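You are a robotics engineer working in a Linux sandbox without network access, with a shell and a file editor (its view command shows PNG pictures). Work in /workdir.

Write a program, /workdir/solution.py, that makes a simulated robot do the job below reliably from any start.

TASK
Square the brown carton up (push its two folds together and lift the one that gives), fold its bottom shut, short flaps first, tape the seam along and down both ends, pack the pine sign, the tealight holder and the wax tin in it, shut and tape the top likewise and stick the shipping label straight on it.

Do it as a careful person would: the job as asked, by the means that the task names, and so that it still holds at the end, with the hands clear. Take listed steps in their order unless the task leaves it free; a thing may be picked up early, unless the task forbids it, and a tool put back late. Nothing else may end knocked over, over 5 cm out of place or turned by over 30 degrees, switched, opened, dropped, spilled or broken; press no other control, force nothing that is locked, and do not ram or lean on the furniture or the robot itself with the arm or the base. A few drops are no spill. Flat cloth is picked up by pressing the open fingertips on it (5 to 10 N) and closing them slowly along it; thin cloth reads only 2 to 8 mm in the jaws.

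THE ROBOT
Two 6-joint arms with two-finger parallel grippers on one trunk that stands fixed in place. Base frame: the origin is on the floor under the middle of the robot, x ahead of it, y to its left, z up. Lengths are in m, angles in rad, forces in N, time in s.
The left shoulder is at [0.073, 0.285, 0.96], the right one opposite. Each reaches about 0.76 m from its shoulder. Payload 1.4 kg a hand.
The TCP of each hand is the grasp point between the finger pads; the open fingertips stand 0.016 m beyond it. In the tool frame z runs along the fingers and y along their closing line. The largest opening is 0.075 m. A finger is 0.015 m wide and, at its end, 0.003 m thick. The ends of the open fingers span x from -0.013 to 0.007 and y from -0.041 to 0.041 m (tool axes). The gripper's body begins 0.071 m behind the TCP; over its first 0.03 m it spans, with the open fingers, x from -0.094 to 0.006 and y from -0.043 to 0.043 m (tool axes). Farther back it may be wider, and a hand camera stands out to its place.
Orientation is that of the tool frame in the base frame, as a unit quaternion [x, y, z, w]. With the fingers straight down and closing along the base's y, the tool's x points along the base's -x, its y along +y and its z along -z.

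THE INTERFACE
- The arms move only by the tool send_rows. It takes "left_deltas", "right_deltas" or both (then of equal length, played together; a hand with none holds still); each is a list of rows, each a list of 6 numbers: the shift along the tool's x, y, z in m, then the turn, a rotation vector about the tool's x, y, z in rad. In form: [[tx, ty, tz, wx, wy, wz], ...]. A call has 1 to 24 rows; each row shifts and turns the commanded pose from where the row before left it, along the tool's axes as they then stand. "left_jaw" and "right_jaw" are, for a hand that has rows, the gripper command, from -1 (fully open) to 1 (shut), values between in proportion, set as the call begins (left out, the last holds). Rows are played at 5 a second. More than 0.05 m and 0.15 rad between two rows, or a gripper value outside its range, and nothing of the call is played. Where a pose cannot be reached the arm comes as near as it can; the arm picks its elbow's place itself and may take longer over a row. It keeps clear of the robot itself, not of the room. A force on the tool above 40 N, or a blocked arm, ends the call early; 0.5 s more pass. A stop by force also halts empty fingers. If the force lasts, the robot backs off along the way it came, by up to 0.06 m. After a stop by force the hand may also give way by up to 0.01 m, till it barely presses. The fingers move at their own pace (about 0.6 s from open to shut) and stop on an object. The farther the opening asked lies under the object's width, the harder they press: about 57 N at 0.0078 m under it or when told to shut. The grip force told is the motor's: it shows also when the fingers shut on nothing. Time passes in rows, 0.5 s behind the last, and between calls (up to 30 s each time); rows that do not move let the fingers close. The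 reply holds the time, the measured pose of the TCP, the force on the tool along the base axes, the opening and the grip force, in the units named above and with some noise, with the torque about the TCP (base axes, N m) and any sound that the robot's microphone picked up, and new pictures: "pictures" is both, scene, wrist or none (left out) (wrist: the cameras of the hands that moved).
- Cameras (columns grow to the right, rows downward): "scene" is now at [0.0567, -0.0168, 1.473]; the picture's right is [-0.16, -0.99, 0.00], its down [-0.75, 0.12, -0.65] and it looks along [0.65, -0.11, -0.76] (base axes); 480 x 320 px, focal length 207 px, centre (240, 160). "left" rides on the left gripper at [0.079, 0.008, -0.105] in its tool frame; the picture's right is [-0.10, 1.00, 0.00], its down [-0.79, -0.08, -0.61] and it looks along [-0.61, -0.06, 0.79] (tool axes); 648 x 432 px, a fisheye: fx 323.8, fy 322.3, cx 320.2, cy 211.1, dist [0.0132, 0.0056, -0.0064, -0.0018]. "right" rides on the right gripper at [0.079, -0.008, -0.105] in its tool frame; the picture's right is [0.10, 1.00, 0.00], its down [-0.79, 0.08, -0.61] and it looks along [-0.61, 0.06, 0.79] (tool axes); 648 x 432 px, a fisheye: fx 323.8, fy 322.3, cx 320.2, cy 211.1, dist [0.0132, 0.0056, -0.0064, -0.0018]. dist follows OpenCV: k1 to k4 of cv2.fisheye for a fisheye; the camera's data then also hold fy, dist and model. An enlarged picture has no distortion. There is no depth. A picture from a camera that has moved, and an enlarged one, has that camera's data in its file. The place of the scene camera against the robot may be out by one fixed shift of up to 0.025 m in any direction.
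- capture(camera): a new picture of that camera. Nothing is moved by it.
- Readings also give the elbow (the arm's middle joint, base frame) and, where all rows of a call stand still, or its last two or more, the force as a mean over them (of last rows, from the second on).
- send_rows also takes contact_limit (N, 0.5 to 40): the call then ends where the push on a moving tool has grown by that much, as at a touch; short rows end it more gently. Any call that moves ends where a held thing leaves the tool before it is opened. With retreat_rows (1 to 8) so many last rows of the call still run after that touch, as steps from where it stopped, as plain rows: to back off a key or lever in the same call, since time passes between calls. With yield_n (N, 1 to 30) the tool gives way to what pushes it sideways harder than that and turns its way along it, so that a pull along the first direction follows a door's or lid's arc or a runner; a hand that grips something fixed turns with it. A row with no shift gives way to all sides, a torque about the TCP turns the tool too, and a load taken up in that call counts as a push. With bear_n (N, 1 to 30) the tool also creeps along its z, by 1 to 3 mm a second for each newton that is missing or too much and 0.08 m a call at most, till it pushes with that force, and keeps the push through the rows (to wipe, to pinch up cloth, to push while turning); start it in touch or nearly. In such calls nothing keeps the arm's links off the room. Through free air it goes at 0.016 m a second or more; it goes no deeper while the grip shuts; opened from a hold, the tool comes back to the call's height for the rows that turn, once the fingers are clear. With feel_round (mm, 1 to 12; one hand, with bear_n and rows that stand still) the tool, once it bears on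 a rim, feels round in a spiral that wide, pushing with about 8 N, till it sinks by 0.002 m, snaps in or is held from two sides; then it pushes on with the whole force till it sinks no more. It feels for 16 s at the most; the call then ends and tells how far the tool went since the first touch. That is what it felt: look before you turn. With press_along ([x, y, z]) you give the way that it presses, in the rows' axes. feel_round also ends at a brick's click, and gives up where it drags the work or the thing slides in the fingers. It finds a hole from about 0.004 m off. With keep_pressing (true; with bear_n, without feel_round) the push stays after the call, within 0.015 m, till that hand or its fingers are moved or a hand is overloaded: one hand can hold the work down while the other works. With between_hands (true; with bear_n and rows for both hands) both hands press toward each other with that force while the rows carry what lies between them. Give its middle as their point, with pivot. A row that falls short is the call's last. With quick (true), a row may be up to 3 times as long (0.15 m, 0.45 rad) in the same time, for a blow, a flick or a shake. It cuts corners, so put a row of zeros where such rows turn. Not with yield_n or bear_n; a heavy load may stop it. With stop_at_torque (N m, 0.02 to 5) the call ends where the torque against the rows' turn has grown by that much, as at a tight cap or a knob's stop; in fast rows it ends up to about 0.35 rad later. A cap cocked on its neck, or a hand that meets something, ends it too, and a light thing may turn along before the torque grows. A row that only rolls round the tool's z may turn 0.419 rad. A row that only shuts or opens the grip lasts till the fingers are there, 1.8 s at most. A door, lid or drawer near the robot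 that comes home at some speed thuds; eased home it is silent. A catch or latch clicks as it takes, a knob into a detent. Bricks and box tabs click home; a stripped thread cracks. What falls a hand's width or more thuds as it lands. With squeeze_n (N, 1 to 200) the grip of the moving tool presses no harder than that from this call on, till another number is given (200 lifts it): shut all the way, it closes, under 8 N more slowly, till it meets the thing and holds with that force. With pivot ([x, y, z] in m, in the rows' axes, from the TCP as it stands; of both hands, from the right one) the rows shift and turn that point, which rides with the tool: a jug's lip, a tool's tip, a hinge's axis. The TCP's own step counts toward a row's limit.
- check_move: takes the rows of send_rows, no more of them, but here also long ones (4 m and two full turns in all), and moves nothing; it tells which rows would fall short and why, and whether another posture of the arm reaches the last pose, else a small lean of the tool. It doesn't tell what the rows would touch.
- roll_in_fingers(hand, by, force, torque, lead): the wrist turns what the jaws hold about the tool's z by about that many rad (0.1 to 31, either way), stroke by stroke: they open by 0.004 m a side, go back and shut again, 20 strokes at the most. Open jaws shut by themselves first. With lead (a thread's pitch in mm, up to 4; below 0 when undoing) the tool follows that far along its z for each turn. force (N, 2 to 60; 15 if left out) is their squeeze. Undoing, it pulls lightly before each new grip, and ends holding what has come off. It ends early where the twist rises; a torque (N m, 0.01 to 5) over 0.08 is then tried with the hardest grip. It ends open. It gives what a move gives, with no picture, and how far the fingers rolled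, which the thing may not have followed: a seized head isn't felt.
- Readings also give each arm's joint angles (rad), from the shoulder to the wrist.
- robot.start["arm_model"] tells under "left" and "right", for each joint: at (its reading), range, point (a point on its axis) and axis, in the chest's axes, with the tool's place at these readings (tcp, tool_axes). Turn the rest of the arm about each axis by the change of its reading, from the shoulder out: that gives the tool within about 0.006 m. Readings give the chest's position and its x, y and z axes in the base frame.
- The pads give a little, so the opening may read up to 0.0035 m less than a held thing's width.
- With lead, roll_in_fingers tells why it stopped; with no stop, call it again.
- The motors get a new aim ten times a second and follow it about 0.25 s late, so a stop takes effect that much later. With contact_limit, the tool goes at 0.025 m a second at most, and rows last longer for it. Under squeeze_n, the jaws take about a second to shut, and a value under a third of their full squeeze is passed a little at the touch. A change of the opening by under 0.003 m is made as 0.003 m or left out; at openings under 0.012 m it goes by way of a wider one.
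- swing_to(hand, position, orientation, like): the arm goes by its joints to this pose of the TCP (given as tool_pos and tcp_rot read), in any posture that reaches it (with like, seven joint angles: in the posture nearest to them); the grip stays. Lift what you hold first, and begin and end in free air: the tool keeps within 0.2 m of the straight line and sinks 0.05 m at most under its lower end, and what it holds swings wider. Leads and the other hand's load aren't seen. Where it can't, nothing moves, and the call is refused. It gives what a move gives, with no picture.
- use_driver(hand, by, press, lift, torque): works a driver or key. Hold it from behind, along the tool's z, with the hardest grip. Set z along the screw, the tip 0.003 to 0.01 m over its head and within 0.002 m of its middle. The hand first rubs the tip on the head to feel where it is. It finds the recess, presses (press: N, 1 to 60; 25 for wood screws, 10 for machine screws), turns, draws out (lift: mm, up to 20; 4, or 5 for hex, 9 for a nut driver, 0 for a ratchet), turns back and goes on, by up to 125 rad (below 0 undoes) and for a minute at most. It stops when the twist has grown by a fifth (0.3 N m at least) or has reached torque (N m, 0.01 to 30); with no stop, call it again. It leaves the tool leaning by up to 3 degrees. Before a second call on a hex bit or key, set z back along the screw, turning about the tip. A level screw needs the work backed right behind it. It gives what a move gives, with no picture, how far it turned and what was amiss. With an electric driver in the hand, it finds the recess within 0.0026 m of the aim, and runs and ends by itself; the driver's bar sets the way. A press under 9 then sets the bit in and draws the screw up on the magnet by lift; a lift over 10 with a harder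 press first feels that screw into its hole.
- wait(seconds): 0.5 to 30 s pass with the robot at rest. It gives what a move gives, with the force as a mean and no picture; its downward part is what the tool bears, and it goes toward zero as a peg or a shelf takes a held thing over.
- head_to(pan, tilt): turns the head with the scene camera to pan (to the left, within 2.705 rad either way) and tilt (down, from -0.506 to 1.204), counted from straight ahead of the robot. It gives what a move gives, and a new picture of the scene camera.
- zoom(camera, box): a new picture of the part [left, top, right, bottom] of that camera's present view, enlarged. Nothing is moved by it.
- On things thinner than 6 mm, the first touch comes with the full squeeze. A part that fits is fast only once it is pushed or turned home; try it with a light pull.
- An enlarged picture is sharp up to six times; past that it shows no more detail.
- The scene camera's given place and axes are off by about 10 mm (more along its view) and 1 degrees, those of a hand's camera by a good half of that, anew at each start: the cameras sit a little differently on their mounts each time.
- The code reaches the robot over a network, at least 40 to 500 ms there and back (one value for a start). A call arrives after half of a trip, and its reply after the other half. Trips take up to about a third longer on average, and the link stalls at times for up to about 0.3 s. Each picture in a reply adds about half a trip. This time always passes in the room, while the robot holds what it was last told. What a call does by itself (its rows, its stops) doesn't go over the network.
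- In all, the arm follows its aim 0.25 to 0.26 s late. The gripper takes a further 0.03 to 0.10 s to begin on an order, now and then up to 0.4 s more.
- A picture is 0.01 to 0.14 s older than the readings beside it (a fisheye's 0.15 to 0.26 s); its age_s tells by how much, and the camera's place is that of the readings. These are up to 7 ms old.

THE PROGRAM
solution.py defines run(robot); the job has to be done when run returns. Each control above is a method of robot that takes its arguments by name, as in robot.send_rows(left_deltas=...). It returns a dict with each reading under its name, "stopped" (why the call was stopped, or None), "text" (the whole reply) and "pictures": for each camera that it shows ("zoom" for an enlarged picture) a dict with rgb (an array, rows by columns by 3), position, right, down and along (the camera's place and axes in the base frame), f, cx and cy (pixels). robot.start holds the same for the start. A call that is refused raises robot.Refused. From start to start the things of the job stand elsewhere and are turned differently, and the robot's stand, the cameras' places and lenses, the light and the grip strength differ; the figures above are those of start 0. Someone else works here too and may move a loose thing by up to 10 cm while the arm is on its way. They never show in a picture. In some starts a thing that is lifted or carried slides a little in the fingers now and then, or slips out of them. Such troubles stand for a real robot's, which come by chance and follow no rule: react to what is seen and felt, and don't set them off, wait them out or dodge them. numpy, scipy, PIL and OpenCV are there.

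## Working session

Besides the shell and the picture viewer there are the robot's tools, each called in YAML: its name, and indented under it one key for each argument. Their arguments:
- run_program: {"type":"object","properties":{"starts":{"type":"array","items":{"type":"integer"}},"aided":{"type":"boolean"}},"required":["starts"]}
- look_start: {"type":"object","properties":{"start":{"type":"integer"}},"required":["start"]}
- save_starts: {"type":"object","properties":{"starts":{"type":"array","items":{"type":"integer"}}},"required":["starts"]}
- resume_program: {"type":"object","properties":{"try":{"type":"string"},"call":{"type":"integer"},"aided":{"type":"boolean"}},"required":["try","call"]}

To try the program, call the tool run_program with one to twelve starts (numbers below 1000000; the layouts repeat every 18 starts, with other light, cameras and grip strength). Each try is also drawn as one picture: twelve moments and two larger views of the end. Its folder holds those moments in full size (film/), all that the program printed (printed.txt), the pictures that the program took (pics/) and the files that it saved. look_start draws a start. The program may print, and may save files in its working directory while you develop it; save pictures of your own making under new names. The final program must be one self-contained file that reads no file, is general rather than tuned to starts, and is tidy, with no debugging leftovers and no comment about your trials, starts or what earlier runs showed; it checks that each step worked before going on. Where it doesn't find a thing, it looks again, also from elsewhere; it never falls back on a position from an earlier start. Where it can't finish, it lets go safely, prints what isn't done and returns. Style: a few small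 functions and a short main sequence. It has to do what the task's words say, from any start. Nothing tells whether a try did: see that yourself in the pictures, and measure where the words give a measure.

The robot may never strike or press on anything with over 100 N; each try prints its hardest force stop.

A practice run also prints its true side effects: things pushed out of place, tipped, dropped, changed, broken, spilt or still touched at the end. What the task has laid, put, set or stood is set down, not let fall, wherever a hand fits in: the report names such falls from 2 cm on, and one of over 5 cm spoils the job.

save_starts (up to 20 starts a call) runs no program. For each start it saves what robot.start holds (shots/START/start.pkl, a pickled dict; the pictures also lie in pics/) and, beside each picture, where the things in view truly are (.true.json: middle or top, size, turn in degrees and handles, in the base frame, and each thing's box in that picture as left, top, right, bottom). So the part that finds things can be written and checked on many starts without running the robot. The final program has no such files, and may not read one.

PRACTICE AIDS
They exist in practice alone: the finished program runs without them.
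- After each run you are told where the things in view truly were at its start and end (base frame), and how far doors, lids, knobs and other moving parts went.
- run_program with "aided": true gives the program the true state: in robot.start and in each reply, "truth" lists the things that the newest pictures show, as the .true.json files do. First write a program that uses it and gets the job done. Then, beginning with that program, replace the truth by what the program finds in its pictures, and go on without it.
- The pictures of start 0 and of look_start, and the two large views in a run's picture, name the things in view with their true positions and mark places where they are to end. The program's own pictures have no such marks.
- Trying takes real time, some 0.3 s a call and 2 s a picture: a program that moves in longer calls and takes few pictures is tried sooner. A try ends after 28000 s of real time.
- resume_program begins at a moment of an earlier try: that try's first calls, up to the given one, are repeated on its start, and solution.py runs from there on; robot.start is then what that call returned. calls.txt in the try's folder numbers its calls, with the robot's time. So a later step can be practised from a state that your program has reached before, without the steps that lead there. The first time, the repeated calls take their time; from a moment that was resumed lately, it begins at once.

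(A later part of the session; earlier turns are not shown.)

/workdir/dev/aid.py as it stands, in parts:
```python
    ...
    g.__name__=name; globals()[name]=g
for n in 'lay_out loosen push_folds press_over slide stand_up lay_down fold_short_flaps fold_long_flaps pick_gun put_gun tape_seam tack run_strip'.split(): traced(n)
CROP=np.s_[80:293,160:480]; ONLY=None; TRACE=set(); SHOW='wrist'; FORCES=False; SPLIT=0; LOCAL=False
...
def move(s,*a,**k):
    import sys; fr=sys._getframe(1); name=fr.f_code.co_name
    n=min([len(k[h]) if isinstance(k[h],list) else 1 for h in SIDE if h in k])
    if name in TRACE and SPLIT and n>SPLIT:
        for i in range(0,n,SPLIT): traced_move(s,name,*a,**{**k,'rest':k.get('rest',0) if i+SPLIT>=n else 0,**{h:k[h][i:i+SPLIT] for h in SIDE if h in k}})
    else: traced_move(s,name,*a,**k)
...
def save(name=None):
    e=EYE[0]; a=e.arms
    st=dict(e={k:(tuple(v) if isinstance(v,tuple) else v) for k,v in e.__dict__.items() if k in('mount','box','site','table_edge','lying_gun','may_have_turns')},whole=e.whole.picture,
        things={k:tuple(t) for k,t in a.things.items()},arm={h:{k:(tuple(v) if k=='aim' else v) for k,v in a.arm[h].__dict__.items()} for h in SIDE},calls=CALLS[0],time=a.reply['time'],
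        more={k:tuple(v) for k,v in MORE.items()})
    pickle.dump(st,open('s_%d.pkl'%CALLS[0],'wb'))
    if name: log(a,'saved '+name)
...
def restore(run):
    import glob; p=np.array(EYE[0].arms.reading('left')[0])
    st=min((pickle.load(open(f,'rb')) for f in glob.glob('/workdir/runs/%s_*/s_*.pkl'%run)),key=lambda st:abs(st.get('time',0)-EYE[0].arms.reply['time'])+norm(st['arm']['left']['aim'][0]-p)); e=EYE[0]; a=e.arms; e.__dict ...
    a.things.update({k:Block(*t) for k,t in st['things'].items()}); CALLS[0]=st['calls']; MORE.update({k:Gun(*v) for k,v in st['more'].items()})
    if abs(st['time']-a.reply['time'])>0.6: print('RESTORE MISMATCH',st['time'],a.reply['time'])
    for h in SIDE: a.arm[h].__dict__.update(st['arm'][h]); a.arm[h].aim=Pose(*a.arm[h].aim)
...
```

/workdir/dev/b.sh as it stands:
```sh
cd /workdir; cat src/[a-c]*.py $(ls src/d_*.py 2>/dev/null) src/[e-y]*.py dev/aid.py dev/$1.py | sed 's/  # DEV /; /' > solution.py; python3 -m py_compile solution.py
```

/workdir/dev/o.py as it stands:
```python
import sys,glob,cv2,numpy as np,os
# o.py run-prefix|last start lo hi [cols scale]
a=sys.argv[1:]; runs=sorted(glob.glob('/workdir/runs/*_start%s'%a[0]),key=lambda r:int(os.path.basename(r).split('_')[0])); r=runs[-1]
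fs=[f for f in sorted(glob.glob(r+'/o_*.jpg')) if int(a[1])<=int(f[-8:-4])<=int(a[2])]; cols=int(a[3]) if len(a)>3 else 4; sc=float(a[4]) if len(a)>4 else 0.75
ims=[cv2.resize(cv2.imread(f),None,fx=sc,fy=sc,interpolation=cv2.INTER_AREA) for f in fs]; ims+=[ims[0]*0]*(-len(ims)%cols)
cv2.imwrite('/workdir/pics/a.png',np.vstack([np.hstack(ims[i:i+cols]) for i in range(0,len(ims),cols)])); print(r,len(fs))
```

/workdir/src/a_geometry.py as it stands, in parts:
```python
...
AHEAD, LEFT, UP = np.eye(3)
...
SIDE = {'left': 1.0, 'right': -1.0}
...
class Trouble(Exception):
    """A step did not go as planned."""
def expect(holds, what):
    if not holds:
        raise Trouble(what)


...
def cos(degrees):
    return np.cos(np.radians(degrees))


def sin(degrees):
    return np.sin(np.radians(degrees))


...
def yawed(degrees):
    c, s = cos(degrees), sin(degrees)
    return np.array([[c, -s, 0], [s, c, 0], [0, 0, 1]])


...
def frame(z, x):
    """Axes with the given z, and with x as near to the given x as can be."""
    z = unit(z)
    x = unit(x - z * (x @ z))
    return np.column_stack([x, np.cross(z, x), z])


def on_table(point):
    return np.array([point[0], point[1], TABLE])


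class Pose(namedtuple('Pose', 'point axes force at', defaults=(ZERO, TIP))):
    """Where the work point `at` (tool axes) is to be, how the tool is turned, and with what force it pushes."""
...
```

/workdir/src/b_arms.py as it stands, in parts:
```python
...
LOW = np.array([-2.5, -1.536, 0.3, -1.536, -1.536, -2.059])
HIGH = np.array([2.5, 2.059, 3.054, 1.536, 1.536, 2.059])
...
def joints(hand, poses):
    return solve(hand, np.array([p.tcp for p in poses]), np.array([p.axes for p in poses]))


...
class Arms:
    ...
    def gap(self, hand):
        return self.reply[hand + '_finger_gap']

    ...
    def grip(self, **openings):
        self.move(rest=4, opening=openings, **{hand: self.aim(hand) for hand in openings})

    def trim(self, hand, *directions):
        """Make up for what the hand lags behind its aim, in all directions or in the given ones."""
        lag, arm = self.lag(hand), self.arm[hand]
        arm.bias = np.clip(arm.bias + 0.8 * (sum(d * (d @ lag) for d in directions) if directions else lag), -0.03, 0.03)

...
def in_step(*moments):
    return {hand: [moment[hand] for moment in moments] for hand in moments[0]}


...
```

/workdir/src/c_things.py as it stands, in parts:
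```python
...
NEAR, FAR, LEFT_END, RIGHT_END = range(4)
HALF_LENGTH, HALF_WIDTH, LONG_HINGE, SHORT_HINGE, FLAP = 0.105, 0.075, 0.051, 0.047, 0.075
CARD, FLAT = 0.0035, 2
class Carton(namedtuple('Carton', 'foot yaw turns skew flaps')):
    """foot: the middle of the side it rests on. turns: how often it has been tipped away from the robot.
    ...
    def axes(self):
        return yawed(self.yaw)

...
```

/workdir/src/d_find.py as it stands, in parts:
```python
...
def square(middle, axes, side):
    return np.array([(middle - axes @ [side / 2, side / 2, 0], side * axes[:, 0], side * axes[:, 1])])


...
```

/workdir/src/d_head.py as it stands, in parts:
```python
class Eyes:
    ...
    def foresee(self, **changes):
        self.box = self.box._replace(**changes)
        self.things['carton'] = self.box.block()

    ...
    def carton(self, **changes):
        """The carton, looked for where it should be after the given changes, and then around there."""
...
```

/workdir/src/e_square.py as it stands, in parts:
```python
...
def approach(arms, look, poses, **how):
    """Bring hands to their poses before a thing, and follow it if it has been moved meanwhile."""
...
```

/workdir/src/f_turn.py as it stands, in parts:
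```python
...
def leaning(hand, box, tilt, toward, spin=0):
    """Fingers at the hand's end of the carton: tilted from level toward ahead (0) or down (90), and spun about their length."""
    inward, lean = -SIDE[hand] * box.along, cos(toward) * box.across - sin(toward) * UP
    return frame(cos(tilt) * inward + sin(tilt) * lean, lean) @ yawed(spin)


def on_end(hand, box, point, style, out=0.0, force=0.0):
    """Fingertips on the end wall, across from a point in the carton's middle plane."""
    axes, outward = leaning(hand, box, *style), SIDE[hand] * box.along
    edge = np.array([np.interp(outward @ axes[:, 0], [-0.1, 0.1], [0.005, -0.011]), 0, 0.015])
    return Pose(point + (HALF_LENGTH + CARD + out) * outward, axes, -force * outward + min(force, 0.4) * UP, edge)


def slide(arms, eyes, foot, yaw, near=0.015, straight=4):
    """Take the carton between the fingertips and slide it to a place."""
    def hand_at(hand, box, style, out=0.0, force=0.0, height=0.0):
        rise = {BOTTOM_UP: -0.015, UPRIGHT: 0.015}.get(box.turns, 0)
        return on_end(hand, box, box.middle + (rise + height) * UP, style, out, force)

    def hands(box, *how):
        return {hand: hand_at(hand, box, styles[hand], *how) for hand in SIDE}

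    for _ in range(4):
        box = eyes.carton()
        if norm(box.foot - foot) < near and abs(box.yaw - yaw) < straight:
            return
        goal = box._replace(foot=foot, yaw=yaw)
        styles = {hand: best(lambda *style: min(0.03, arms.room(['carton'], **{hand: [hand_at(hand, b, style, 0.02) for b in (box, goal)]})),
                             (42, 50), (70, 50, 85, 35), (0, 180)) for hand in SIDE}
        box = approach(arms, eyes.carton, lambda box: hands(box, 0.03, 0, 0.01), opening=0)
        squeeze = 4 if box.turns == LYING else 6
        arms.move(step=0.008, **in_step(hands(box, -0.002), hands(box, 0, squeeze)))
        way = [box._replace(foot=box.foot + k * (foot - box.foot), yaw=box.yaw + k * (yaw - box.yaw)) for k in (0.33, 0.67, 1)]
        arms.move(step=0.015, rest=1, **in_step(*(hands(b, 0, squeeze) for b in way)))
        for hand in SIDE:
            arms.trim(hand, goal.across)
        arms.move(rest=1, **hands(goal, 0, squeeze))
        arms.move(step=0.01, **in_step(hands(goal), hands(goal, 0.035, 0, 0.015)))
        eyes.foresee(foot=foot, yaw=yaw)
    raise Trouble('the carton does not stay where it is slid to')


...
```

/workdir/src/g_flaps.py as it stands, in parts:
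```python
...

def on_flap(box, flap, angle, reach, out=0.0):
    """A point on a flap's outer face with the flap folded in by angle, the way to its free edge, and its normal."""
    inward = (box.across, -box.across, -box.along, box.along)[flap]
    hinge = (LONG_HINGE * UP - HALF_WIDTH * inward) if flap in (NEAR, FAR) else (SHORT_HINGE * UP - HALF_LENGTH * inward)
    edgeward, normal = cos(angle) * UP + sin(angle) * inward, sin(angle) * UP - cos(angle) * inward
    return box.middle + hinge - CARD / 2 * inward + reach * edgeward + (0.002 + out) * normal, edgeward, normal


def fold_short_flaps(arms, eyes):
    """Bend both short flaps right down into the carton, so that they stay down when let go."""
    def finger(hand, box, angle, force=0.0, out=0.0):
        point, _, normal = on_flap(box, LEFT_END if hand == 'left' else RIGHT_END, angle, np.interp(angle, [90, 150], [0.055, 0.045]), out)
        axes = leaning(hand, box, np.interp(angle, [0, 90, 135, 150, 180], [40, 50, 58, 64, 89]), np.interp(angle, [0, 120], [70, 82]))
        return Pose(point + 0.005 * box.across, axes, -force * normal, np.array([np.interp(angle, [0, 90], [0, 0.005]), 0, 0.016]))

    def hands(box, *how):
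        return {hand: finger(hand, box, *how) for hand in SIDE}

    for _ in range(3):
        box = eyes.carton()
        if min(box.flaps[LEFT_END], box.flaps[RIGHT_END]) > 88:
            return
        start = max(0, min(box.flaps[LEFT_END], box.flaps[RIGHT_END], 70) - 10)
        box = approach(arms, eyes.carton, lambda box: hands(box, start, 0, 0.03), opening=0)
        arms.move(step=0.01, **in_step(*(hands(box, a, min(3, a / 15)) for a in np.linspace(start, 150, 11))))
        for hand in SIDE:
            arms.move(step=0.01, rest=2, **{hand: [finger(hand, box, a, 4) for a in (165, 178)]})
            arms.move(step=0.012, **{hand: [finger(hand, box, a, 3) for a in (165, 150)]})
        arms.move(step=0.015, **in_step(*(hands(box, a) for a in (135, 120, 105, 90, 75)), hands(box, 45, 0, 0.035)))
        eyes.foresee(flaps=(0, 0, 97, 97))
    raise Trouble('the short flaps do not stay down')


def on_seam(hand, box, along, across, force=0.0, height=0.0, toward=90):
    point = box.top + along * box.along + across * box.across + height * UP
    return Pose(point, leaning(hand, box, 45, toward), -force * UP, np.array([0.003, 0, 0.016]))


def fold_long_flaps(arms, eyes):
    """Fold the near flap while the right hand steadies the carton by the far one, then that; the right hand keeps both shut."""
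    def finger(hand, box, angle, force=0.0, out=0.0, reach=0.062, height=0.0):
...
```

resume_program:
  try: "100_start4"
  call: 120
  aided: true

```text
start 4: the program ran to its end; ended at 304 s after 41 calls; force stops 0; side effects: order carton back bottom is still touched; picture: runs/101_start4/film.png
truly, at the start (base frame, m): pine sign middle [0.517, -0.491, 0.764], turned -33.0 degrees; brown carton inside top [0.453, -0.12, 0.818], turned -94.0 degrees; tealight holder middle [0.49, -0.618, 0.775], turned -39.0 degrees; wax tin middle [0.409, -0.562, 0.769], turned -35.0 degrees; shipping label middle [0.588, 0.34, 0.83], turned -95.0 degrees; brown carton left bottom flap middle [0.415, -0.087, 0.748], turned to 0.0 degrees (shut 90.0, open 0.0); brown carton front bottom flap middle [0.409, -0.117, 0.742], turned to 0.0 degrees (shut 90.0, open 0.0); brown carton left wall middle [0.499, -0.093, 0.748], turned to 2.0 degrees (shut 90.0, open 0.0); brown carton back bottom flap middle [0.399, -0.266, 0.751], turned to 0.0 degrees (shut 90.0, open 0.0); red work board middle [0.477, -0.548, 0.747], turned -35.0 degrees; brown carton right bottom flap middle [0.4, -0.297, 0.744], turned to -0.0 degrees (shut 90.0, open 0.0); brown carton left top flap middle [0.584, -0.099, 0.748], turned to 0.0 degrees (shut 90.0, open 0.0); brown carton back wall middle [0.487, -0.272, 0.751], turned to 178.0 degrees (shut 90.0, open 0.0); red tape gun middle [0.504, 0.207, 0.784], turned -5.0 degrees; black work board middle [0.516, 0.274, 0.747], turned -95.0 degrees
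truly, at the end (base frame, m): brown carton middle [0.346, -0.043, 0.866], turned 4.0 degrees; pine sign middle [0.517, -0.491, 0.764], turned -33.0 degrees; brown carton inside top [0.341, 0.033, 0.912], turned 4.0 degrees; shipping label middle [0.588, 0.34, 0.83], turned -95.0 degrees; brown carton back bottom flap middle [0.456, 0.061, 0.957], turned to 1.4 degrees (shut 90.0, open 0.0); brown carton right bottom flap middle [0.507, 0.014, 0.952], turned to -0.2 degrees (shut 90.0, open 0.0); brown carton back wall middle [0.456, 0.063, 0.868], turned to 140.8 degrees (shut 90.0, open 0.0); brown carton front bottom flap middle [0.346, -0.043, 0.955], turned to 1.3 degrees (shut 90.0, open 0.0); brown carton left bottom flap middle [0.295, 0.004, 0.952], turned to 0.0 degrees (shut 90.0, open 0.0); brown carton right wall middle [0.507, 0.016, 0.867], turned to 39.2 degrees (shut 90.0, open 0.0); brown carton left wall middle [0.295, 0.005, 0.867], turned to 39.2 degrees (shut 90.0, open 0.0); brown carton back top flap middle [0.456, 0.064, 0.779], turned to 0.5 degrees (shut 90.0, open 0.0); brown carton right top flap middle [0.507, 0.017, 0.782], turned to -0.0 degrees (shut 90.0, open 0.0); brown carton front top flap middle [0.346, -0.041, 0.778], turned to 0.2 degrees (shut 90.0, open 0.0); brown carton left top flap middle [0.295, 0.006, 0.782], turned to 0.3 degrees (shut 90.0, open 0.0); black work board middle [0.516, 0.274, 0.747], turned -95.0 degrees
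truly, parts that move: brown carton left bottom flap turns from 90 (shut) to 0 (open) degrees: 0 at the start, -1 to 4 on the way, 0 at the end; brown carton front bottom flap turns from 90 (shut) to 0 (open) degrees: 0 at the start, -1.5 to 1.4 on the way, 1.3 at the end; brown carton left wall turns from 90 (shut) to 0 (open) degrees: 2 at the start, 2 to 90.4 on the way, 39.2 at the end; brown carton back bottom flap turns from 90 (shut) to 0 (open) degrees: 0 at the start, -7.2 to 1.4 on the way, 1.4 at the end; brown carton right bottom flap turns from 90 (shut) to 0 (open) degrees: -0 at the start, -0.4 to 4.1 on the way, -0.2 at the end; brown carton left top flap turns from 90 (shut) to 0 (open) degrees: 0 at the start, 0 to 0.3 on the way, 0.3 at the end; brown carton back wall turns from 90 (shut) to 0 (open) degrees: 178 at the start, 89.6 to 178 on the way, 140.8 at the end; brown carton back top flap turns from 90 (shut) to 0 (open) degrees: 0 at the start, -5.6 to 0.9 on the way, 0.5 at the end
RESTORE MISMATCH 231.8 232.8
 233 #120 > stand_up
 233 #121 BOX 0 (0.481 -0.017) y-24 a85
(0.055, 40, -1) 0.02
 260 #133 BOX 1 (0.436 -0.026) y7 a80[ 1  0 -1 -1]
 260 #133 > fold_short_flaps
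 260 #134 BOX 1 (0.436 -0.027) y7 a79[112   0  -2  -1] TRUE 1 (0.432 -0.026) y7 a79[ 0 -2 -1  1]
 260 #135 BOX 1 (0.436 -0.027) y7 a79[112   0  -3   0] TRUE 1 (0.432 -0.026) y7 a79[ 0 -2 -1  1]
 272 #138 BOX 1 (0.436 -0.027) y7 a79[112   0  -3   0] TRUE 1 (0.432 -0.026) y7 a79[ 0 -2 -1  1]
 276 #140  .fold_ L(2 1 -1) R(6 -2 5) T 1 (0.419 -0.023) y42 a46[-2 -1  4  4]
 278 #142  .fold_ L(5 -7 6) R(4 5 7) T 1 (0.429 -0.026) y54 a25[ 0 -1  2  1]
 281 #144  .fold_ L(0 -8 -6) R(-5 7 -4) T 1 (0.430 -0.027) y58 a15[ 0 -1  1  1]
 283 #146  .fold_ L(-3 -8 -16) R(-8 2 -16) T 1 (0.431 -0.027) y59 a14[ 0 -1  1  1]
 286 #148  .fold_ L(5 -9 -51) T 1 (0.430 -0.031) y60 a9[0 1 0 0]
 288 #150  .fold_ L(3 -10 -5) T 1 (0.431 -0.029) y61 a11[0 1 0 0]
 291 #152  .fold_ R(-21 -5 -46) T 1 (0.435 -0.019) y62 a2[0 1 0 0]
 293 #154  .fold_ R(-14 6 -10) T 1 (0.434 -0.018) y65 a11[0 1 1 0]
 296 #156  .fold_ L(1 -3 4) R(1 1 8) T 1 (0.415 -0.017) y-266 a19[1 1 0 0] OFF -3 -0 0.002
 298 #158  .fold_ L(0 2 1) R(-1 -4 9) T 1 (0.401 0.010) y-266 a39[1 1 0 0]
 298 #159 BOX 1 (0.455 -0.047) y8 a82[-12  58   5  23] TRUE 1 (0.401 0.010) y-266 a39[1 1 0 0] Q 0.94 -0.01 0.47
 298 #160 BOX 1 (0.526 -0.046) y-2 a93[-8 44 -3 13] TRUE 1 (0.401 0.010) y-266 a39[1 1 0 0] Q 0.90 0.04 0.36
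 298 #160 TROUBLE the carton is not found
```

```bash
cd /workdir && cat > /tmp/t.py <<'E'
exec(open('dev/off.py').read())
for turns in (1,3):
 for x,y in ((0.33,0.03),(0.39,0),(0.45,-0.01)):
  box=Carton(on_table([x,y]),0,turns,90,(0,)*4)
  for spin in (0,180):
    o=[]
    for a,tilt in ((0,-15),(0,0),(0,20),(25,25),(45,35),(90,50)):
        m=[]
        for hand,f in (('left',LEFT_END),('right',RIGHT_END)):
            q,mm=joints(hand,[Pose(on_flap(box,f,a,0.055)[0],leaning(hand,box,tilt,90,spin))]); m.append('%5.2f(%d)'%(mm[0],1+np.argmin(np.minimum(q[0]-LOW,HIGH-q[0]))))
        o.append(''.join(m))
    print(turns,x,'%3d'%spin,' | '.join(o))
E
python3 /tmp/t.py
```

```text
1 0.33   0 -1.88(4)-1.28(4) | -2.61(4) 0.11(5) |  0.31(5) 0.38(5) |  0.42(5) 0.51(5) |  0.63(5) 0.71(5) |  0.85(4) 0.96(4)
1 0.33 180 -1.86(4)-1.31(4) | -2.86(4)-1.08(6) |  0.32(5) 0.12(6) |  0.40(5)-0.01(6) |  0.31(6)-0.03(6) |  0.16(6)-0.07(6)
1 0.39   0 -1.40(4)-1.40(4) | -0.01(5)-0.01(5) |  0.33(5) 0.33(5) |  0.44(5) 0.44(5) |  0.64(5) 0.64(5) |  0.81(4) 0.81(4)
1 0.39 180 -1.38(4)-1.38(4) | -1.08(6)-1.08(6) |  0.31(5) 0.31(5) |  0.26(6) 0.26(6) |  0.19(6) 0.19(6) |  0.11(6) 0.11(6)
1 0.45   0 -1.14(4)-1.28(4) |  0.01(5)-2.27(4) |  0.33(5) 0.32(5) |  0.44(5) 0.42(5) |  0.63(5) 0.62(5) |  0.68(4) 0.66(4)
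1 0.45 180 -1.12(4)-1.26(4) | -1.08(6)-2.46(4) |  0.32(5) 0.31(5) |  0.24(6) 0.35(6) |  0.19(6) 0.28(6) |  0.14(6) 0.20(6)
3 0.33   0 -2.04(4)-1.47(4) | -2.83(4)-0.11(4) |  0.31(5) 0.38(5) |  0.42(5) 0.51(5) |  0.63(5) 0.71(5) |  0.82(3) 0.92(3)
3 0.33 180 -1.94(4)-1.40(4) | -3.03(4)-1.08(6) |  0.32(5) 0.12(6) |  0.40(5)-0.01(6) |  0.31(6)-0.03(6) |  0.16(6)-0.07(6)
3 0.39   0 -1.55(4)-1.55(4) | -0.01(5)-0.01(5) |  0.33(5) 0.33(5) |  0.44(5) 0.44(5) |  0.64(5) 0.64(5) |  0.92(5) 0.92(5)
3 0.39 180 -1.45(4)-1.45(4) | -1.08(6)-1.08(6) |  0.31(5) 0.31(5) |  0.26(6) 0.26(6) |  0.19(6) 0.19(6) |  0.11(6) 0.11(6)
3 0.45   0 -1.26(4)-1.40(4) |  0.01(5)-2.44(4) |  0.33(5) 0.32(5) |  0.44(5) 0.42(5) |  0.63(5) 0.62(5) |  0.91(5) 0.89(5)
3 0.45 180 -1.18(4)-1.31(4) | -1.08(6)-2.58(4) |  0.32(5) 0.31(5) |  0.24(6) 0.35(6) |  0.19(6) 0.28(6) |  0.14(6) 0.20(6)
```

```bash
cd /workdir && python3 - <<'E'
p='src/g_flaps.py'; s=open(p).read()
a=s.index("def on_flap"); b=s.index("def on_seam")
s=s[:a]+'''def on_flap(box, flap, angle, reach, out=0.0):
    """A point on a flap's outer face with the flap folded in by angle, the way to its free edge, and its normal."""
    side = 1 if flap in (NEAR, RIGHT_END) else -1
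    if flap in (NEAR, FAR):
        inward, hinge = side * box.across, LONG_HINGE * UP - side * HALF_WIDTH * box.across
    else:
        inward, hinge = side * yawed(box.skew - 90) @ box.along, SHORT_HINGE * UP - side * HALF_LENGTH * box.along
    edgeward, normal = cos(angle) * UP + sin(angle) * inward, sin(angle) * UP - cos(angle) * inward
    return box.middle + hinge - CARD / 2 * inward + reach * edgeward + (0.002 + out) * normal, edgeward, normal


def fold_short_flaps(arms, eyes):
    """Bend both short flaps right down into the carton, so that they stay down when let go.
    At first the fingers are spread, which keeps the end walls square."""
    def finger(hand, box, angle, force=0.0, out=0.0):
        point, _, normal = on_flap(box, LEFT_END if hand == 'left' else RIGHT_END, angle, np.interp(angle, [90, 150], [0.055, 0.045]), out)
        tilt = np.interp(angle, [0, 25, 45, 90, 135, 150, 180], [22, 28, 36, 50, 58, 64, 89])
        return touching(point, normal, leaning(hand, box._replace(yaw=box.yaw + box.skew - 90), tilt, 90), force)

    def hands(box, *how):
        return {hand: finger(hand, box, *how) for hand in SIDE}

    for _ in range(3):
        box = eyes.carton()
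        if min(box.flaps[LEFT_END], box.flaps[RIGHT_END]) > 88:
            return
        start = np.clip(min(box.flaps[LEFT_END], box.flaps[RIGHT_END]) - 10, 0, 45)
        box = approach(arms, eyes.carton, lambda box: hands(box, start, 0, 0.025), opening=0.06)
        arms.move(step=0.008, rest=1, **in_step(hands(box, start, 0, -0.002), hands(box, start, 1.5)))
        box = box._replace(yaw=box.yaw + (box.skew - 90) / 2, skew=90)
        arms.move(step=0.005, rest=1, **hands(box, start, 2))
        for hand in SIDE:
            arms.trim(hand, box.across)
        arms.move(step=0.006, **in_step(*(hands(box, a, 4) for a in np.linspace(start + 5, 60, 5))))
        arms.move(step=0.01, opening=0, **in_step(*(hands(box, a, 3) for a in range(75, 151, 15))))
        for hand in SIDE:
            arms.move(step=0.01, rest=2, **{hand: [finger(hand, box, a, 4) for a in (165, 178)]})
            arms.move(step=0.012, **{hand: [finger(hand, box, a, 3) for a in (165, 150)]})
        arms.move(step=0.015, **in_step(*(hands(box, a) for a in (135, 120, 105, 90, 75)), hands(box, 45, 0, 0.035)))
        eyes.foresee(yaw=box.yaw, skew=90, flaps=(0, 0, 97, 97))
    raise Trouble('the short flaps do not stay down')


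'''+s[b:]
open(p,'w').write(s)
p='src/f_turn.py'; s=open(p).read()
a=s.index("def on_end"); b=s.index("def slide")
s=s[:a]+'''def touching(point, normal, axes, force=0.0):
    """The leading edge of the fingertips on a surface, pressing on it."""
    return Pose(point, axes, -force * normal, np.array([np.interp(normal @ axes[:, 0], [-0.1, 0.1], [0.005, -0.011]), 0, 0.015]))


def on_end(hand, box, point, style, out=0.0, force=0.0):
    """Fingertips on the end wall, across from a point in the carton's middle plane."""
    outward = SIDE[hand] * box.along
    return touching(point + (HALF_LENGTH + CARD + out) * outward, outward, leaning(hand, box, *style), force)


'''+s[b:]
open(p,'w').write(s)
E
cat > dev/m3.py <<'E'
TRACE={'fold_short_flaps'}; SHOW='zoom'; FORCES=False; SPLIT=2
def main(arms,eyes):
    restore('101')
    fold_short_flaps(arms,eyes); save('d')
E
sh dev/b.sh m3; python3 dev/o.py 4 133 135 3 1
```

```text
/workdir/runs/101_start4 3
```

resume_program:
  try: "101_start4"
  call: 133
  aided: true

```text
start 4: the program ran to its end; ended at 312 s after 38 calls; force stops 0; side effects: order carton back bottom is still touched; picture: runs/102_start4/film.png
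truly, at the start (base frame, m): pine sign middle [0.517, -0.491, 0.764], turned -33.0 degrees; brown carton inside top [0.453, -0.12, 0.818], turned -94.0 degrees; tealight holder middle [0.49, -0.618, 0.775], turned -39.0 degrees; wax tin middle [0.409, -0.562, 0.769], turned -35.0 degrees; shipping label middle [0.588, 0.34, 0.83], turned -95.0 degrees; brown carton left bottom flap middle [0.415, -0.087, 0.748], turned to 0.0 degrees (shut 90.0, open 0.0); brown carton front bottom flap middle [0.409, -0.117, 0.742], turned to 0.0 degrees (shut 90.0, open 0.0); brown carton left wall middle [0.499, -0.093, 0.748], turned to 2.0 degrees (shut 90.0, open 0.0); brown carton back bottom flap middle [0.399, -0.266, 0.751], turned to 0.0 degrees (shut 90.0, open 0.0); red work board middle [0.477, -0.548, 0.747], turned -35.0 degrees; brown carton right bottom flap middle [0.4, -0.297, 0.744], turned to -0.0 degrees (shut 90.0, open 0.0); brown carton left top flap middle [0.584, -0.099, 0.748], turned to 0.0 degrees (shut 90.0, open 0.0); brown carton back wall middle [0.487, -0.272, 0.751], turned to 178.0 degrees (shut 90.0, open 0.0); red tape gun middle [0.504, 0.207, 0.784], turned -5.0 degrees; black work board middle [0.516, 0.274, 0.747], turned -95.0 degrees
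truly, at the end (base frame, m): brown carton middle [0.339, -0.047, 0.866], turned 0.0 degrees; pine sign middle [0.517, -0.491, 0.764], turned -33.0 degrees; shipping label middle [0.588, 0.34, 0.83], turned -95.0 degrees; brown carton back bottom flap middle [0.446, 0.06, 0.957], turned to 1.5 degrees (shut 90.0, open 0.0); brown carton right bottom flap middle [0.499, 0.004, 0.952], turned to -0.5 degrees (shut 90.0, open 0.0); brown carton back wall middle [0.446, 0.062, 0.869], turned to 135.2 degrees (shut 90.0, open 0.0); brown carton front bottom flap middle [0.339, -0.048, 0.955], turned to 1.5 degrees (shut 90.0, open 0.0); brown carton right wall middle [0.499, 0.006, 0.867], turned to 44.8 degrees (shut 90.0, open 0.0); brown carton left bottom flap middle [0.286, 0.008, 0.952], turned to -0.9 degrees (shut 90.0, open 0.0); brown carton left wall middle [0.286, 0.009, 0.868], turned to 44.8 degrees (shut 90.0, open 0.0); brown carton back top flap middle [0.446, 0.063, 0.78], turned to 1.3 degrees (shut 90.0, open 0.0); brown carton right top flap middle [0.5, 0.007, 0.783], turned to -1.3 degrees (shut 90.0, open 0.0); brown carton front top flap middle [0.339, -0.045, 0.778], turned to -0.1 degrees (shut 90.0, open 0.0); brown carton left top flap middle [0.286, 0.011, 0.783], turned to 0.3 degrees (shut 90.0, open 0.0); black work board middle [0.516, 0.274, 0.747], turned -95.0 degrees; carton leaflet middle [0.745, -0.124, 0.873], turned -92.0 degrees
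truly, parts that move: brown carton left bottom flap turns from 90 (shut) to 0 (open) degrees: 0 at the start, -1 to 3.7 on the way, -0.9 at the end; brown carton front bottom flap turns from 90 (shut) to 0 (open) degrees: 0 at the start, -1.4 to 1.9 on the way, 1.5 at the end; brown carton left wall turns from 90 (shut) to 0 (open) degrees: 2 at the start, 2 to 84 on the way, 44.8 at the end; brown carton back bottom flap turns from 90 (shut) to 0 (open) degrees: 0 at the start, -7.2 to 2.4 on the way, 1.5 at the end; brown carton right bottom flap turns from 90 (shut) to 0 (open) degrees: -0 at the start, -1.2 to 3.4 on the way, -0.5 at the end; brown carton left top flap turns from 90 (shut) to 0 (open) degrees: 0 at the start, 0 to 0.3 on the way, 0.3 at the end; brown carton back wall turns from 90 (shut) to 0 (open) degrees: 178 at the start, 96 to 178 on the way, 135.2 at the end; brown carton right wall turns from 90 (shut) to 0 (open) degrees: 84 at the start, 11.6 to 84 on the way, 44.8 at the end
 261 #133 > fold_short_flaps
 261 #134 BOX 1 (0.436 -0.027) y7 a79[112   0  -2  -1] TRUE 1 (0.432 -0.026) y7 a79[ 0 -2 -1  1]
 261 #135 BOX 1 (0.436 -0.027) y7 a79[112   0  -3  -1] TRUE 1 (0.432 -0.026) y7 a79[ 0 -2 -1  1]
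 271 #138 BOX 1 (0.436 -0.027) y7 a79[ 1  0 -2  0]
 274 #140  .fold_ L(1 1 7) R(3 0 9) T 1 (0.432 -0.026) y7 a79[ 0 -2 -1  1]
 276 #142  .fold_ L(0 3 4) R(2 -2 -3) T 1 (0.433 -0.025) y8 a79[ 0 -2  0  1]
 278 #144  .fold_ L(4 7 4) R(4 -5 9) T 1 (0.446 -0.023) y38 a58[ 0 -1  3  3]
 281 #146  .fold_ L(8 2 8) R(-5 3 12) T 1 (0.464 -0.028) y55 a41[-1 -1  4  2]
 283 #148  .fold_ L(8 -5 15) R(-9 3 6) T 1 (0.465 -0.027) y58 a36[-1 -1  3  3]
 285 #150  .fold_ L(3 -8 9) R(-4 8 8) T 1 (0.421 -0.022) y67 a26[0 0 1 1]
 287 #152  .fold_ L(-1 -10 2) R(-6 10 -2) T 1 (0.421 -0.023) y69 a23[1 1 1 0]
 290 #154  .fold_ L(-5 -6 -13) R(-8 6 -15) T 1 (0.421 -0.022) y69 a22[2 1 0 0]
 292 #156  .fold_ L(-5 -3 -46) T 1 (0.421 -0.030) y71 a16[ 2  2 -1 -1]
 295 #158  .fold_ L(8 -21 13) T 1 (0.421 -0.026) y71 a18[ 2  1 -1  0]
 298 #160  .fold_ R(-16 -1 -42) T 1 (0.423 -0.013) y71 a12[ 2  0 -1  1]
 300 #162  .fold_ R(-12 4 -10) T 1 (0.423 -0.014) y71 a16[ 2  0 -1  1]
 302 #164  .fold_ L(2 -3 10) R(-4 1 4) T 1 (0.411 -0.021) y90 a16[ 2  1 -1  0]
 304 #166  .fold_ L(-2 0 6) R(1 1 10) T 1 (0.406 -0.017) y-269 a26[ 2  2 -1 -1] OFF -4 -0 0.003
 306 #168  .fold_ L(0 0 11) R(-2 -1 9) T 1 (0.393 0.008) y90 a45[ 2  2 -1  0]
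 306 #169 BOX 1 (0.438 -0.042) y-1 a91[ 92   0 -14  95] TRUE 1 (0.393 0.008) y90 a45[ 2  2 -1  0] Q 0.95 -0.01 0.45
 306 #170 BOX 1 (0.526 -0.050) y-2 a91[-5 43  5 -2] TRUE 1 (0.393 0.008) y90 a45[ 2  2 -1  0] Q 0.93 0.09 0.36
 306 #170 TROUBLE the carton is not found
```

```bash
cd /workdir && python3 - <<'E'
p='src/g_flaps.py'; s=open(p).read()
s=s.replace('''def fold_short_flaps(''','''def ease_short_flaps(arms, eyes):
    """Pinch both short flaps, hold the carton square by them and bend their stiff creases once:
    pushed in unbent, they would fold the carton flat again."""
    def pinch(hand, box, angle, height=0.0):
        point, edgeward, normal = on_flap(box, LEFT_END if hand == 'left' else RIGHT_END, angle, 0.047, -0.002)
        across = SIDE[hand] * np.cross(normal, edgeward)
        return Pose(point + height * UP, frame(sin(ahead) * across - cos(ahead) * edgeward, -across))

    def hands(box, *how):
        return {hand: pinch(hand, box, *how) for hand in SIDE}

    box = eyes.carton()
    ahead = np.interp(box.foot[0], [0.33, 0.45], [18, 35])
    box = approach(arms, eyes.carton, lambda box: hands(box, 0, 0.055), opening=0.05)
    arms.move(step=0.012, rest=1, **hands(box, 0))
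    arms.grip(left=0, right=0)
    expect(all(0.0005 < arms.gap(hand) < 0.008 for hand in SIDE), 'a short flap is not between the fingers')
    box = box._replace(yaw=box.yaw + (box.skew - 90) / 2, skew=90)
    arms.move(step=0.006, rest=2, **in_step(*(hands(box, angle, -0.004) for angle in (0, -15, -30, -45))))
    arms.move(step=0.008, rest=1, **in_step(*(hands(box, angle) for angle in (-30, -15, 0, 10))))
    arms.grip(left=0.03, right=0.03)
    arms.move(step=0.015, **hands(box, 0, 0.06))
    eyes.foresee(yaw=box.yaw, skew=90)


def fold_short_flaps(''')
open(p,'w').write(s)
p='dev/aid.py'; s=open(p).read()
s=s.replace("lay_down fold_short","lay_down ease_short_flaps fold_short")
open(p,'w').write(s)
E
cat > dev/m3.py <<'E'
TRACE={'fold_short_flaps','ease_short_flaps'}; SHOW='zoom'; FORCES=False; SPLIT=2
def main(arms,eyes):
    restore('101')
    ease_short_flaps(arms,eyes); fold_short_flaps(arms,eyes); save('d')
E
sh dev/b.sh m3
```

```text
(no output)
```

resume_program:
  try: "101_start4"
  call: 133
  aided: true

```text
start 4: the program ran to its end; ended at 422 s after 123 calls; force stops 0; side effects: none; picture: runs/103_start4/film.png
truly, at the start (base frame, m): pine sign middle [0.517, -0.491, 0.764], turned -33.0 degrees; brown carton inside top [0.453, -0.12, 0.818], turned -94.0 degrees; tealight holder middle [0.49, -0.618, 0.775], turned -39.0 degrees; wax tin middle [0.409, -0.562, 0.769], turned -35.0 degrees; shipping label middle [0.588, 0.34, 0.83], turned -95.0 degrees; brown carton left bottom flap middle [0.415, -0.087, 0.748], turned to 0.0 degrees (shut 90.0, open 0.0); brown carton front bottom flap middle [0.409, -0.117, 0.742], turned to 0.0 degrees (shut 90.0, open 0.0); brown carton left wall middle [0.499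, -0.093, 0.748], turned to 2.0 degrees (shut 90.0, open 0.0); brown carton back bottom flap middle [0.399, -0.266, 0.751], turned to 0.0 degrees (shut 90.0, open 0.0); red work board middle [0.477, -0.548, 0.747], turned -35.0 degrees; brown carton right bottom flap middle [0.4, -0.297, 0.744], turned to -0.0 degrees (shut 90.0, open 0.0); brown carton left top flap middle [0.584, -0.099, 0.748], turned to 0.0 degrees (shut 90.0, open 0.0); brown carton back wall middle [0.487, -0.272, 0.751], turned to 178.0 degrees (shut 90.0, open 0.0); red tape gun middle [0.504, 0.207, 0.784], turned -5.0 degrees; black work board middle [0.516, 0.274, 0.747], turned -95.0 degrees
truly, at the end (base frame, m): brown carton middle [0.37, -0.03, 0.866], turned -86.0 degrees; pine sign middle [0.517, -0.491, 0.764], turned -33.0 degrees; brown carton inside top [0.447, -0.024, 0.911], turned -86.0 degrees; tealight holder middle [0.49, -0.618, 0.775], turned -39.0 degrees; wax tin middle [0.409, -0.562, 0.769], turned -35.0 degrees; shipping label middle [0.588, 0.34, 0.83], turned -95.0 degrees; brown carton left bottom flap middle [0.44, 0.042, 0.905], turned to 102.6 degrees (shut 90.0, open 0.0); brown carton right bottom flap middle [0.454, -0.096, 0.905], turned to 103.2 degrees (shut 90.0, open 0.0); brown carton left wall middle [0.439, 0.08, 0.866], turned to 87.6 degrees (shut 90.0, open 0.0); brown carton right wall middle [0.456, -0.133, 0.866], turned to 87.6 degrees (shut 90.0, open 0.0); brown carton front bottom flap middle [0.37, -0.03, 0.955], turned to -1.4 degrees (shut 90.0, open 0.0); brown carton back bottom flap middle [0.525, -0.024, 0.955], turned to -1.4 degrees (shut 90.0, open 0.0); brown carton back wall middle [0.524, -0.024, 0.866], turned to 92.4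 degrees (shut 90.0, open 0.0); brown carton left top flap middle [0.439, 0.079, 0.782], turned to 0.3 degrees (shut 90.0, open 0.0); brown carton right top flap middle [0.455, -0.133, 0.782], turned to -0.0 degrees (shut 90.0, open 0.0); brown carton front top flap middle [0.371, -0.03, 0.778], turned to 0.8 degrees (shut 90.0, open 0.0)
truly, parts that move: brown carton left bottom flap turns from 90 (shut) to 0 (open) degrees: 0 at the start, -45.3 to 172 on the way, 102.6 at the end; brown carton front bottom flap turns from 90 (shut) to 0 (open) degrees: 0 at the start, -1.7 to 0 on the way, -1.4 at the end; brown carton left wall turns from 90 (shut) to 0 (open) degrees: 2 at the start, 2 to 90 on the way, 87.6 at the end; brown carton back bottom flap turns from 90 (shut) to 0 (open) degrees: 0 at the start, -1.5 to 0 on the way, -1.4 at the end; brown carton right bottom flap turns from 90 (shut) to 0 (open) degrees: -0 at the start, -43.1 to 172 on the way, 103.2 at the end; brown carton left top flap turns from 90 (shut) to 0 (open) degrees: 0 at the start, 0 to 0.3 on the way, 0.3 at the end; brown carton back wall turns from 90 (shut) to 0 (open) degrees: 178 at the start, 90 to 178 on the way, 92.4 at the end; brown carton right wall turns from 90 (shut) to 0 (open) degrees: 78.6 at the start, 78.6 to 90 on the way, 87.6 at the end
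 1 (0.442 -0.027) y4 a87[ -1  -1 104 104]
 351 #199  .fold_ L(5 5 9) R(5 -3 13) T 1 (0.442 -0.027) y4 a87[ -1  -1 104 104]
 354 #201  .fold_ L(7 2 13) R(6 1 12) T 1 (0.442 -0.027) y4 a87[ -1  -1 104 104]
 356 #203  .fold_ L(5 -5 10) R(4 6 5) T 1 (0.442 -0.027) y4 a87[ -1  -1 104 103]
 358 #205  .fold_ L(4 -5 7) R(2 5 2) T 1 (0.442 -0.027) y4 a87[ -1  -1 133 128]
 360 #207  .fold_ L(2 0 3) R(0 1 -2) T 1 (0.442 -0.027) y4 a87[ -1  -1 152 152]
 363 #209  .fold_ L(0 1 -2) T 1 (0.443 -0.025) y3 a88[ -1  -1 172 152]
 366 #211  .fold_ L(2 -1 7) T 1 (0.442 -0.025) y4 a88[ -1  -1 153 152]
 368 #213  .fold_ R(-1 -2 -3) T 1 (0.444 -0.028) y5 a88[ -1  -1 152 172]
 371 #215  .fold_ R(0 1 4) T 1 (0.444 -0.028) y5 a88[ -1  -1 152 153]
 373 #217  .fold_ L(1 5 8) R(0 -5 1) T 1 (0.444 -0.028) y5 a88[ -1  -1 127 121]
 375 #219  .fold_ L(1 2 8) R(-1 -1 5) T 1 (0.444 -0.028) y5 a88[ -1  -1 100 101]
 377 #221  .fold_ L(-1 1 9) R(0 2 8) T 1 (0.444 -0.028) y5 a88[ -1  -1 100 101]
 377 #222 BOX 1 (0.448 -0.030) y4 a89[-1  0  5  6] TRUE 1 (0.444 -0.028) y5 a88[ -1  -1 100 101]
 377 #223 BOX 1 (0.448 -0.029) y4 a88[112   0   1   3] TRUE 1 (0.444 -0.028) y5 a88[ -1  -1 100 101]
 384 #225 BOX 1 (0.448 -0.029) y4 a88[112   0   2   2] TRUE 1 (0.444 -0.027) y5 a88[ -1  -1 100 101]
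 387 #227  .fold_ L(1 0 3) R(0 2 -1) T 1 (0.444 -0.027) y5 a88[ -1  -1 100 101]
 389 #229  .fold_ L(-1 2 1) R(0 1 -4) T 1 (0.444 -0.027) y5 a88[ -1  -1 100 101]
 391 #231  .fold_ L(3 9 -4) R(4 -7 -1) T 1 (0.444 -0.027) y5 a88[ -1  -1 100 101]
 394 #233  .fold_ L(5 6 2) R(5 -3 7) T 1 (0.444 -0.028) y5 a88[ -1  -1 100 101]
 396 #235  .fold_ L(6 3 5) R(5 1 6) T 1 (0.444 -0.028) y5 a88[ -1  -1 100 101]
 398 #237  .fold_ L(7 -5 6) R(3 6 -1) T 1 (0.444 -0.028) y5 a88[ -1  -1 100 101]
 400 #239  .fold_ L(6 -7 3) R(1 7 -5) T 1 (0.444 -0.028) y5 a88[ -1  -1 131 122]
 402 #241  .fold_ L(2 -1 -6) R(0 1 -9) T 1 (0.444 -0.028) y5 a88[ -1  -1 149 147]
 405 #243  .fold_ L(0 -2 -9) T 1 (0.445 -0.022) y4 a88[ -1  -1 172 151]
 407 #245  .fold_ L(3 -5 3) T 1 (0.445 -0.022) y4 a88[ -1  -1 153 152]
 410 #247  .fold_ R(-1 -2 -10) T 1 (0.447 -0.027) y5 a88[ -1  -1 152 172]
 412 #249  .fold_ R(-2 3 -2) T 1 (0.447 -0.027) y5 a88[ -1  -1 152 154]
 414 #251  .fold_ L(2 4 -1) R(2 -5 -2) T 1 (0.447 -0.027) y5 a88[ -1  -1 119 118]
 416 #253  .fold_ L(1 1 3) R(0 -1 -1) T 1 (0.447 -0.027) y5 a88[ -1  -1 103 103]
 419 #255  .fold_ L(0 -1 5) R(-1 1 5) T 1 (0.447 -0.027) y5 a88[ -1  -1 103 103]
 419 #255 TROUBLE the short flaps do not stay down
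```

```bash
cd /workdir && head -c 2600 runs/103_start4/printed.txt | cut -c1-110 | head -24; python3 dev/o.py 4 222 225 3 1
```

```text
 261 #133 > ease_short_flaps
 261 #134 BOX 1 (0.436 -0.027) y7 a79[112   0  -2  -1] TRUE 1 (0.432 -0.026) y7 a79[ 0 -2 -1  1]
 261 #135 BOX 1 (0.436 -0.027) y8 a79[112   0  -3   0] TRUE 1 (0.432 -0.026) y7 a79[ 0 -2 -1  1]
 270 #138 BOX 1 (0.435 -0.027) y7 a79[112   0  -3   0] TRUE 1 (0.432 -0.026) y7 a79[ 0 -2 -1  1]
 273 #140  .ease_ L(0 2 -1) R(3 1 5) T 1 (0.432 -0.026) y7 a79[ 0 -2 -1  1]
 278 #143  .ease_ L(1 -2 -4) R(2 -2 -1) T 1 (0.432 -0.025) y3 a90[  0  -2 -15 -13]
 281 #145  .ease_ L(1 2 0) R(4 -1 -3) T 1 (0.430 -0.027) y2 a90[  0  -2 -45 -43]
 284 #147  .ease_ L(0 2 -6) R(2 1 -2) T 1 (0.432 -0.029) y2 a90[  0  -1 -17 -14] OFF -0 0 0.007
 287 #149  .ease_ L(2 1 -6) R(2 6 -2) T 1 (0.432 -0.030) y3 a90[ 0 -1  8  8]
 292 #152  .ease_ L(-1 3 -1) R(-2 4 2) T 1 (0.433 -0.029) y3 a89[ 0 -1 -1 -2]
 292 #152 > fold_short_flaps
 292 #153 BOX 1 (0.436 -0.030) y3 a90[111  -1   2   0] TRUE 1 (0.433 -0.029) y3 a89[ 0 -1 -1 -2]
 292 #154 BOX 1 (0.435 -0.030) y3 a90[111  -1   2  -1] TRUE 1 (0.433 -0.029) y3 a89[ 0 -1 -1 -2]
 301 #157 BOX 1 (0.436 -0.030) y3 a90[111  -1  -2   0] TRUE 1 (0.433 -0.029) y3 a89[ 0 -1 -1 -2]
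 304 #159  .fold_ L(2 1 3) R(2 -1 1) T 1 (0.433 -0.029) y3 a89[ 0 -1 -1 -2]
 306 #161  .fold_ L(1 2 3) R(1 -1 1) T 1 (0.433 -0.028) y3 a89[ 0 -1 -1 -2]
 308 #163  .fold_ L(0 3 -3) R(0 0 1) T 1 (0.433 -0.028) y4 a89[ 0 -1 18 17]
 310 #165  .fold_ L(1 -6 2) R(1 12 6) T 1 (0.433 -0.027) y4 a88[ 0 -1 42 39]
 312 #167  .fold_ L(1 -6 2) R(0 13 2) T 1 (0.434 -0.026) y4 a87[ 0 -1 59 51]
 314 #169  .fold_ L(-3 -4 -11) R(1 7 -10) T 1 (0.444 -0.021) y6 a87[-2 -2 80 78]
 317 #171  .fold_ L(1 -1 -2) R(-3 -4 -13) T 1 (0.443 -0.021) y5 a88[ -2  -2 118 108]
 319 #173  .fold_ L(-4 3 -10) R(-7 -10 -16) T 1 (0.443 -0.021) y5 a88[ -2  -2 134 134]
 322 #175  .fold_ L(-1 -1 -9) T 1 (0.443 -0.021) y5 a88[ -2  -2 168 136]
 324 #177  .fold_ L(7 -4 10) T 1 (0.441 -0.021) y6 a87[ -2  -2 154 138]
/workdir/runs/103_start4 3
```

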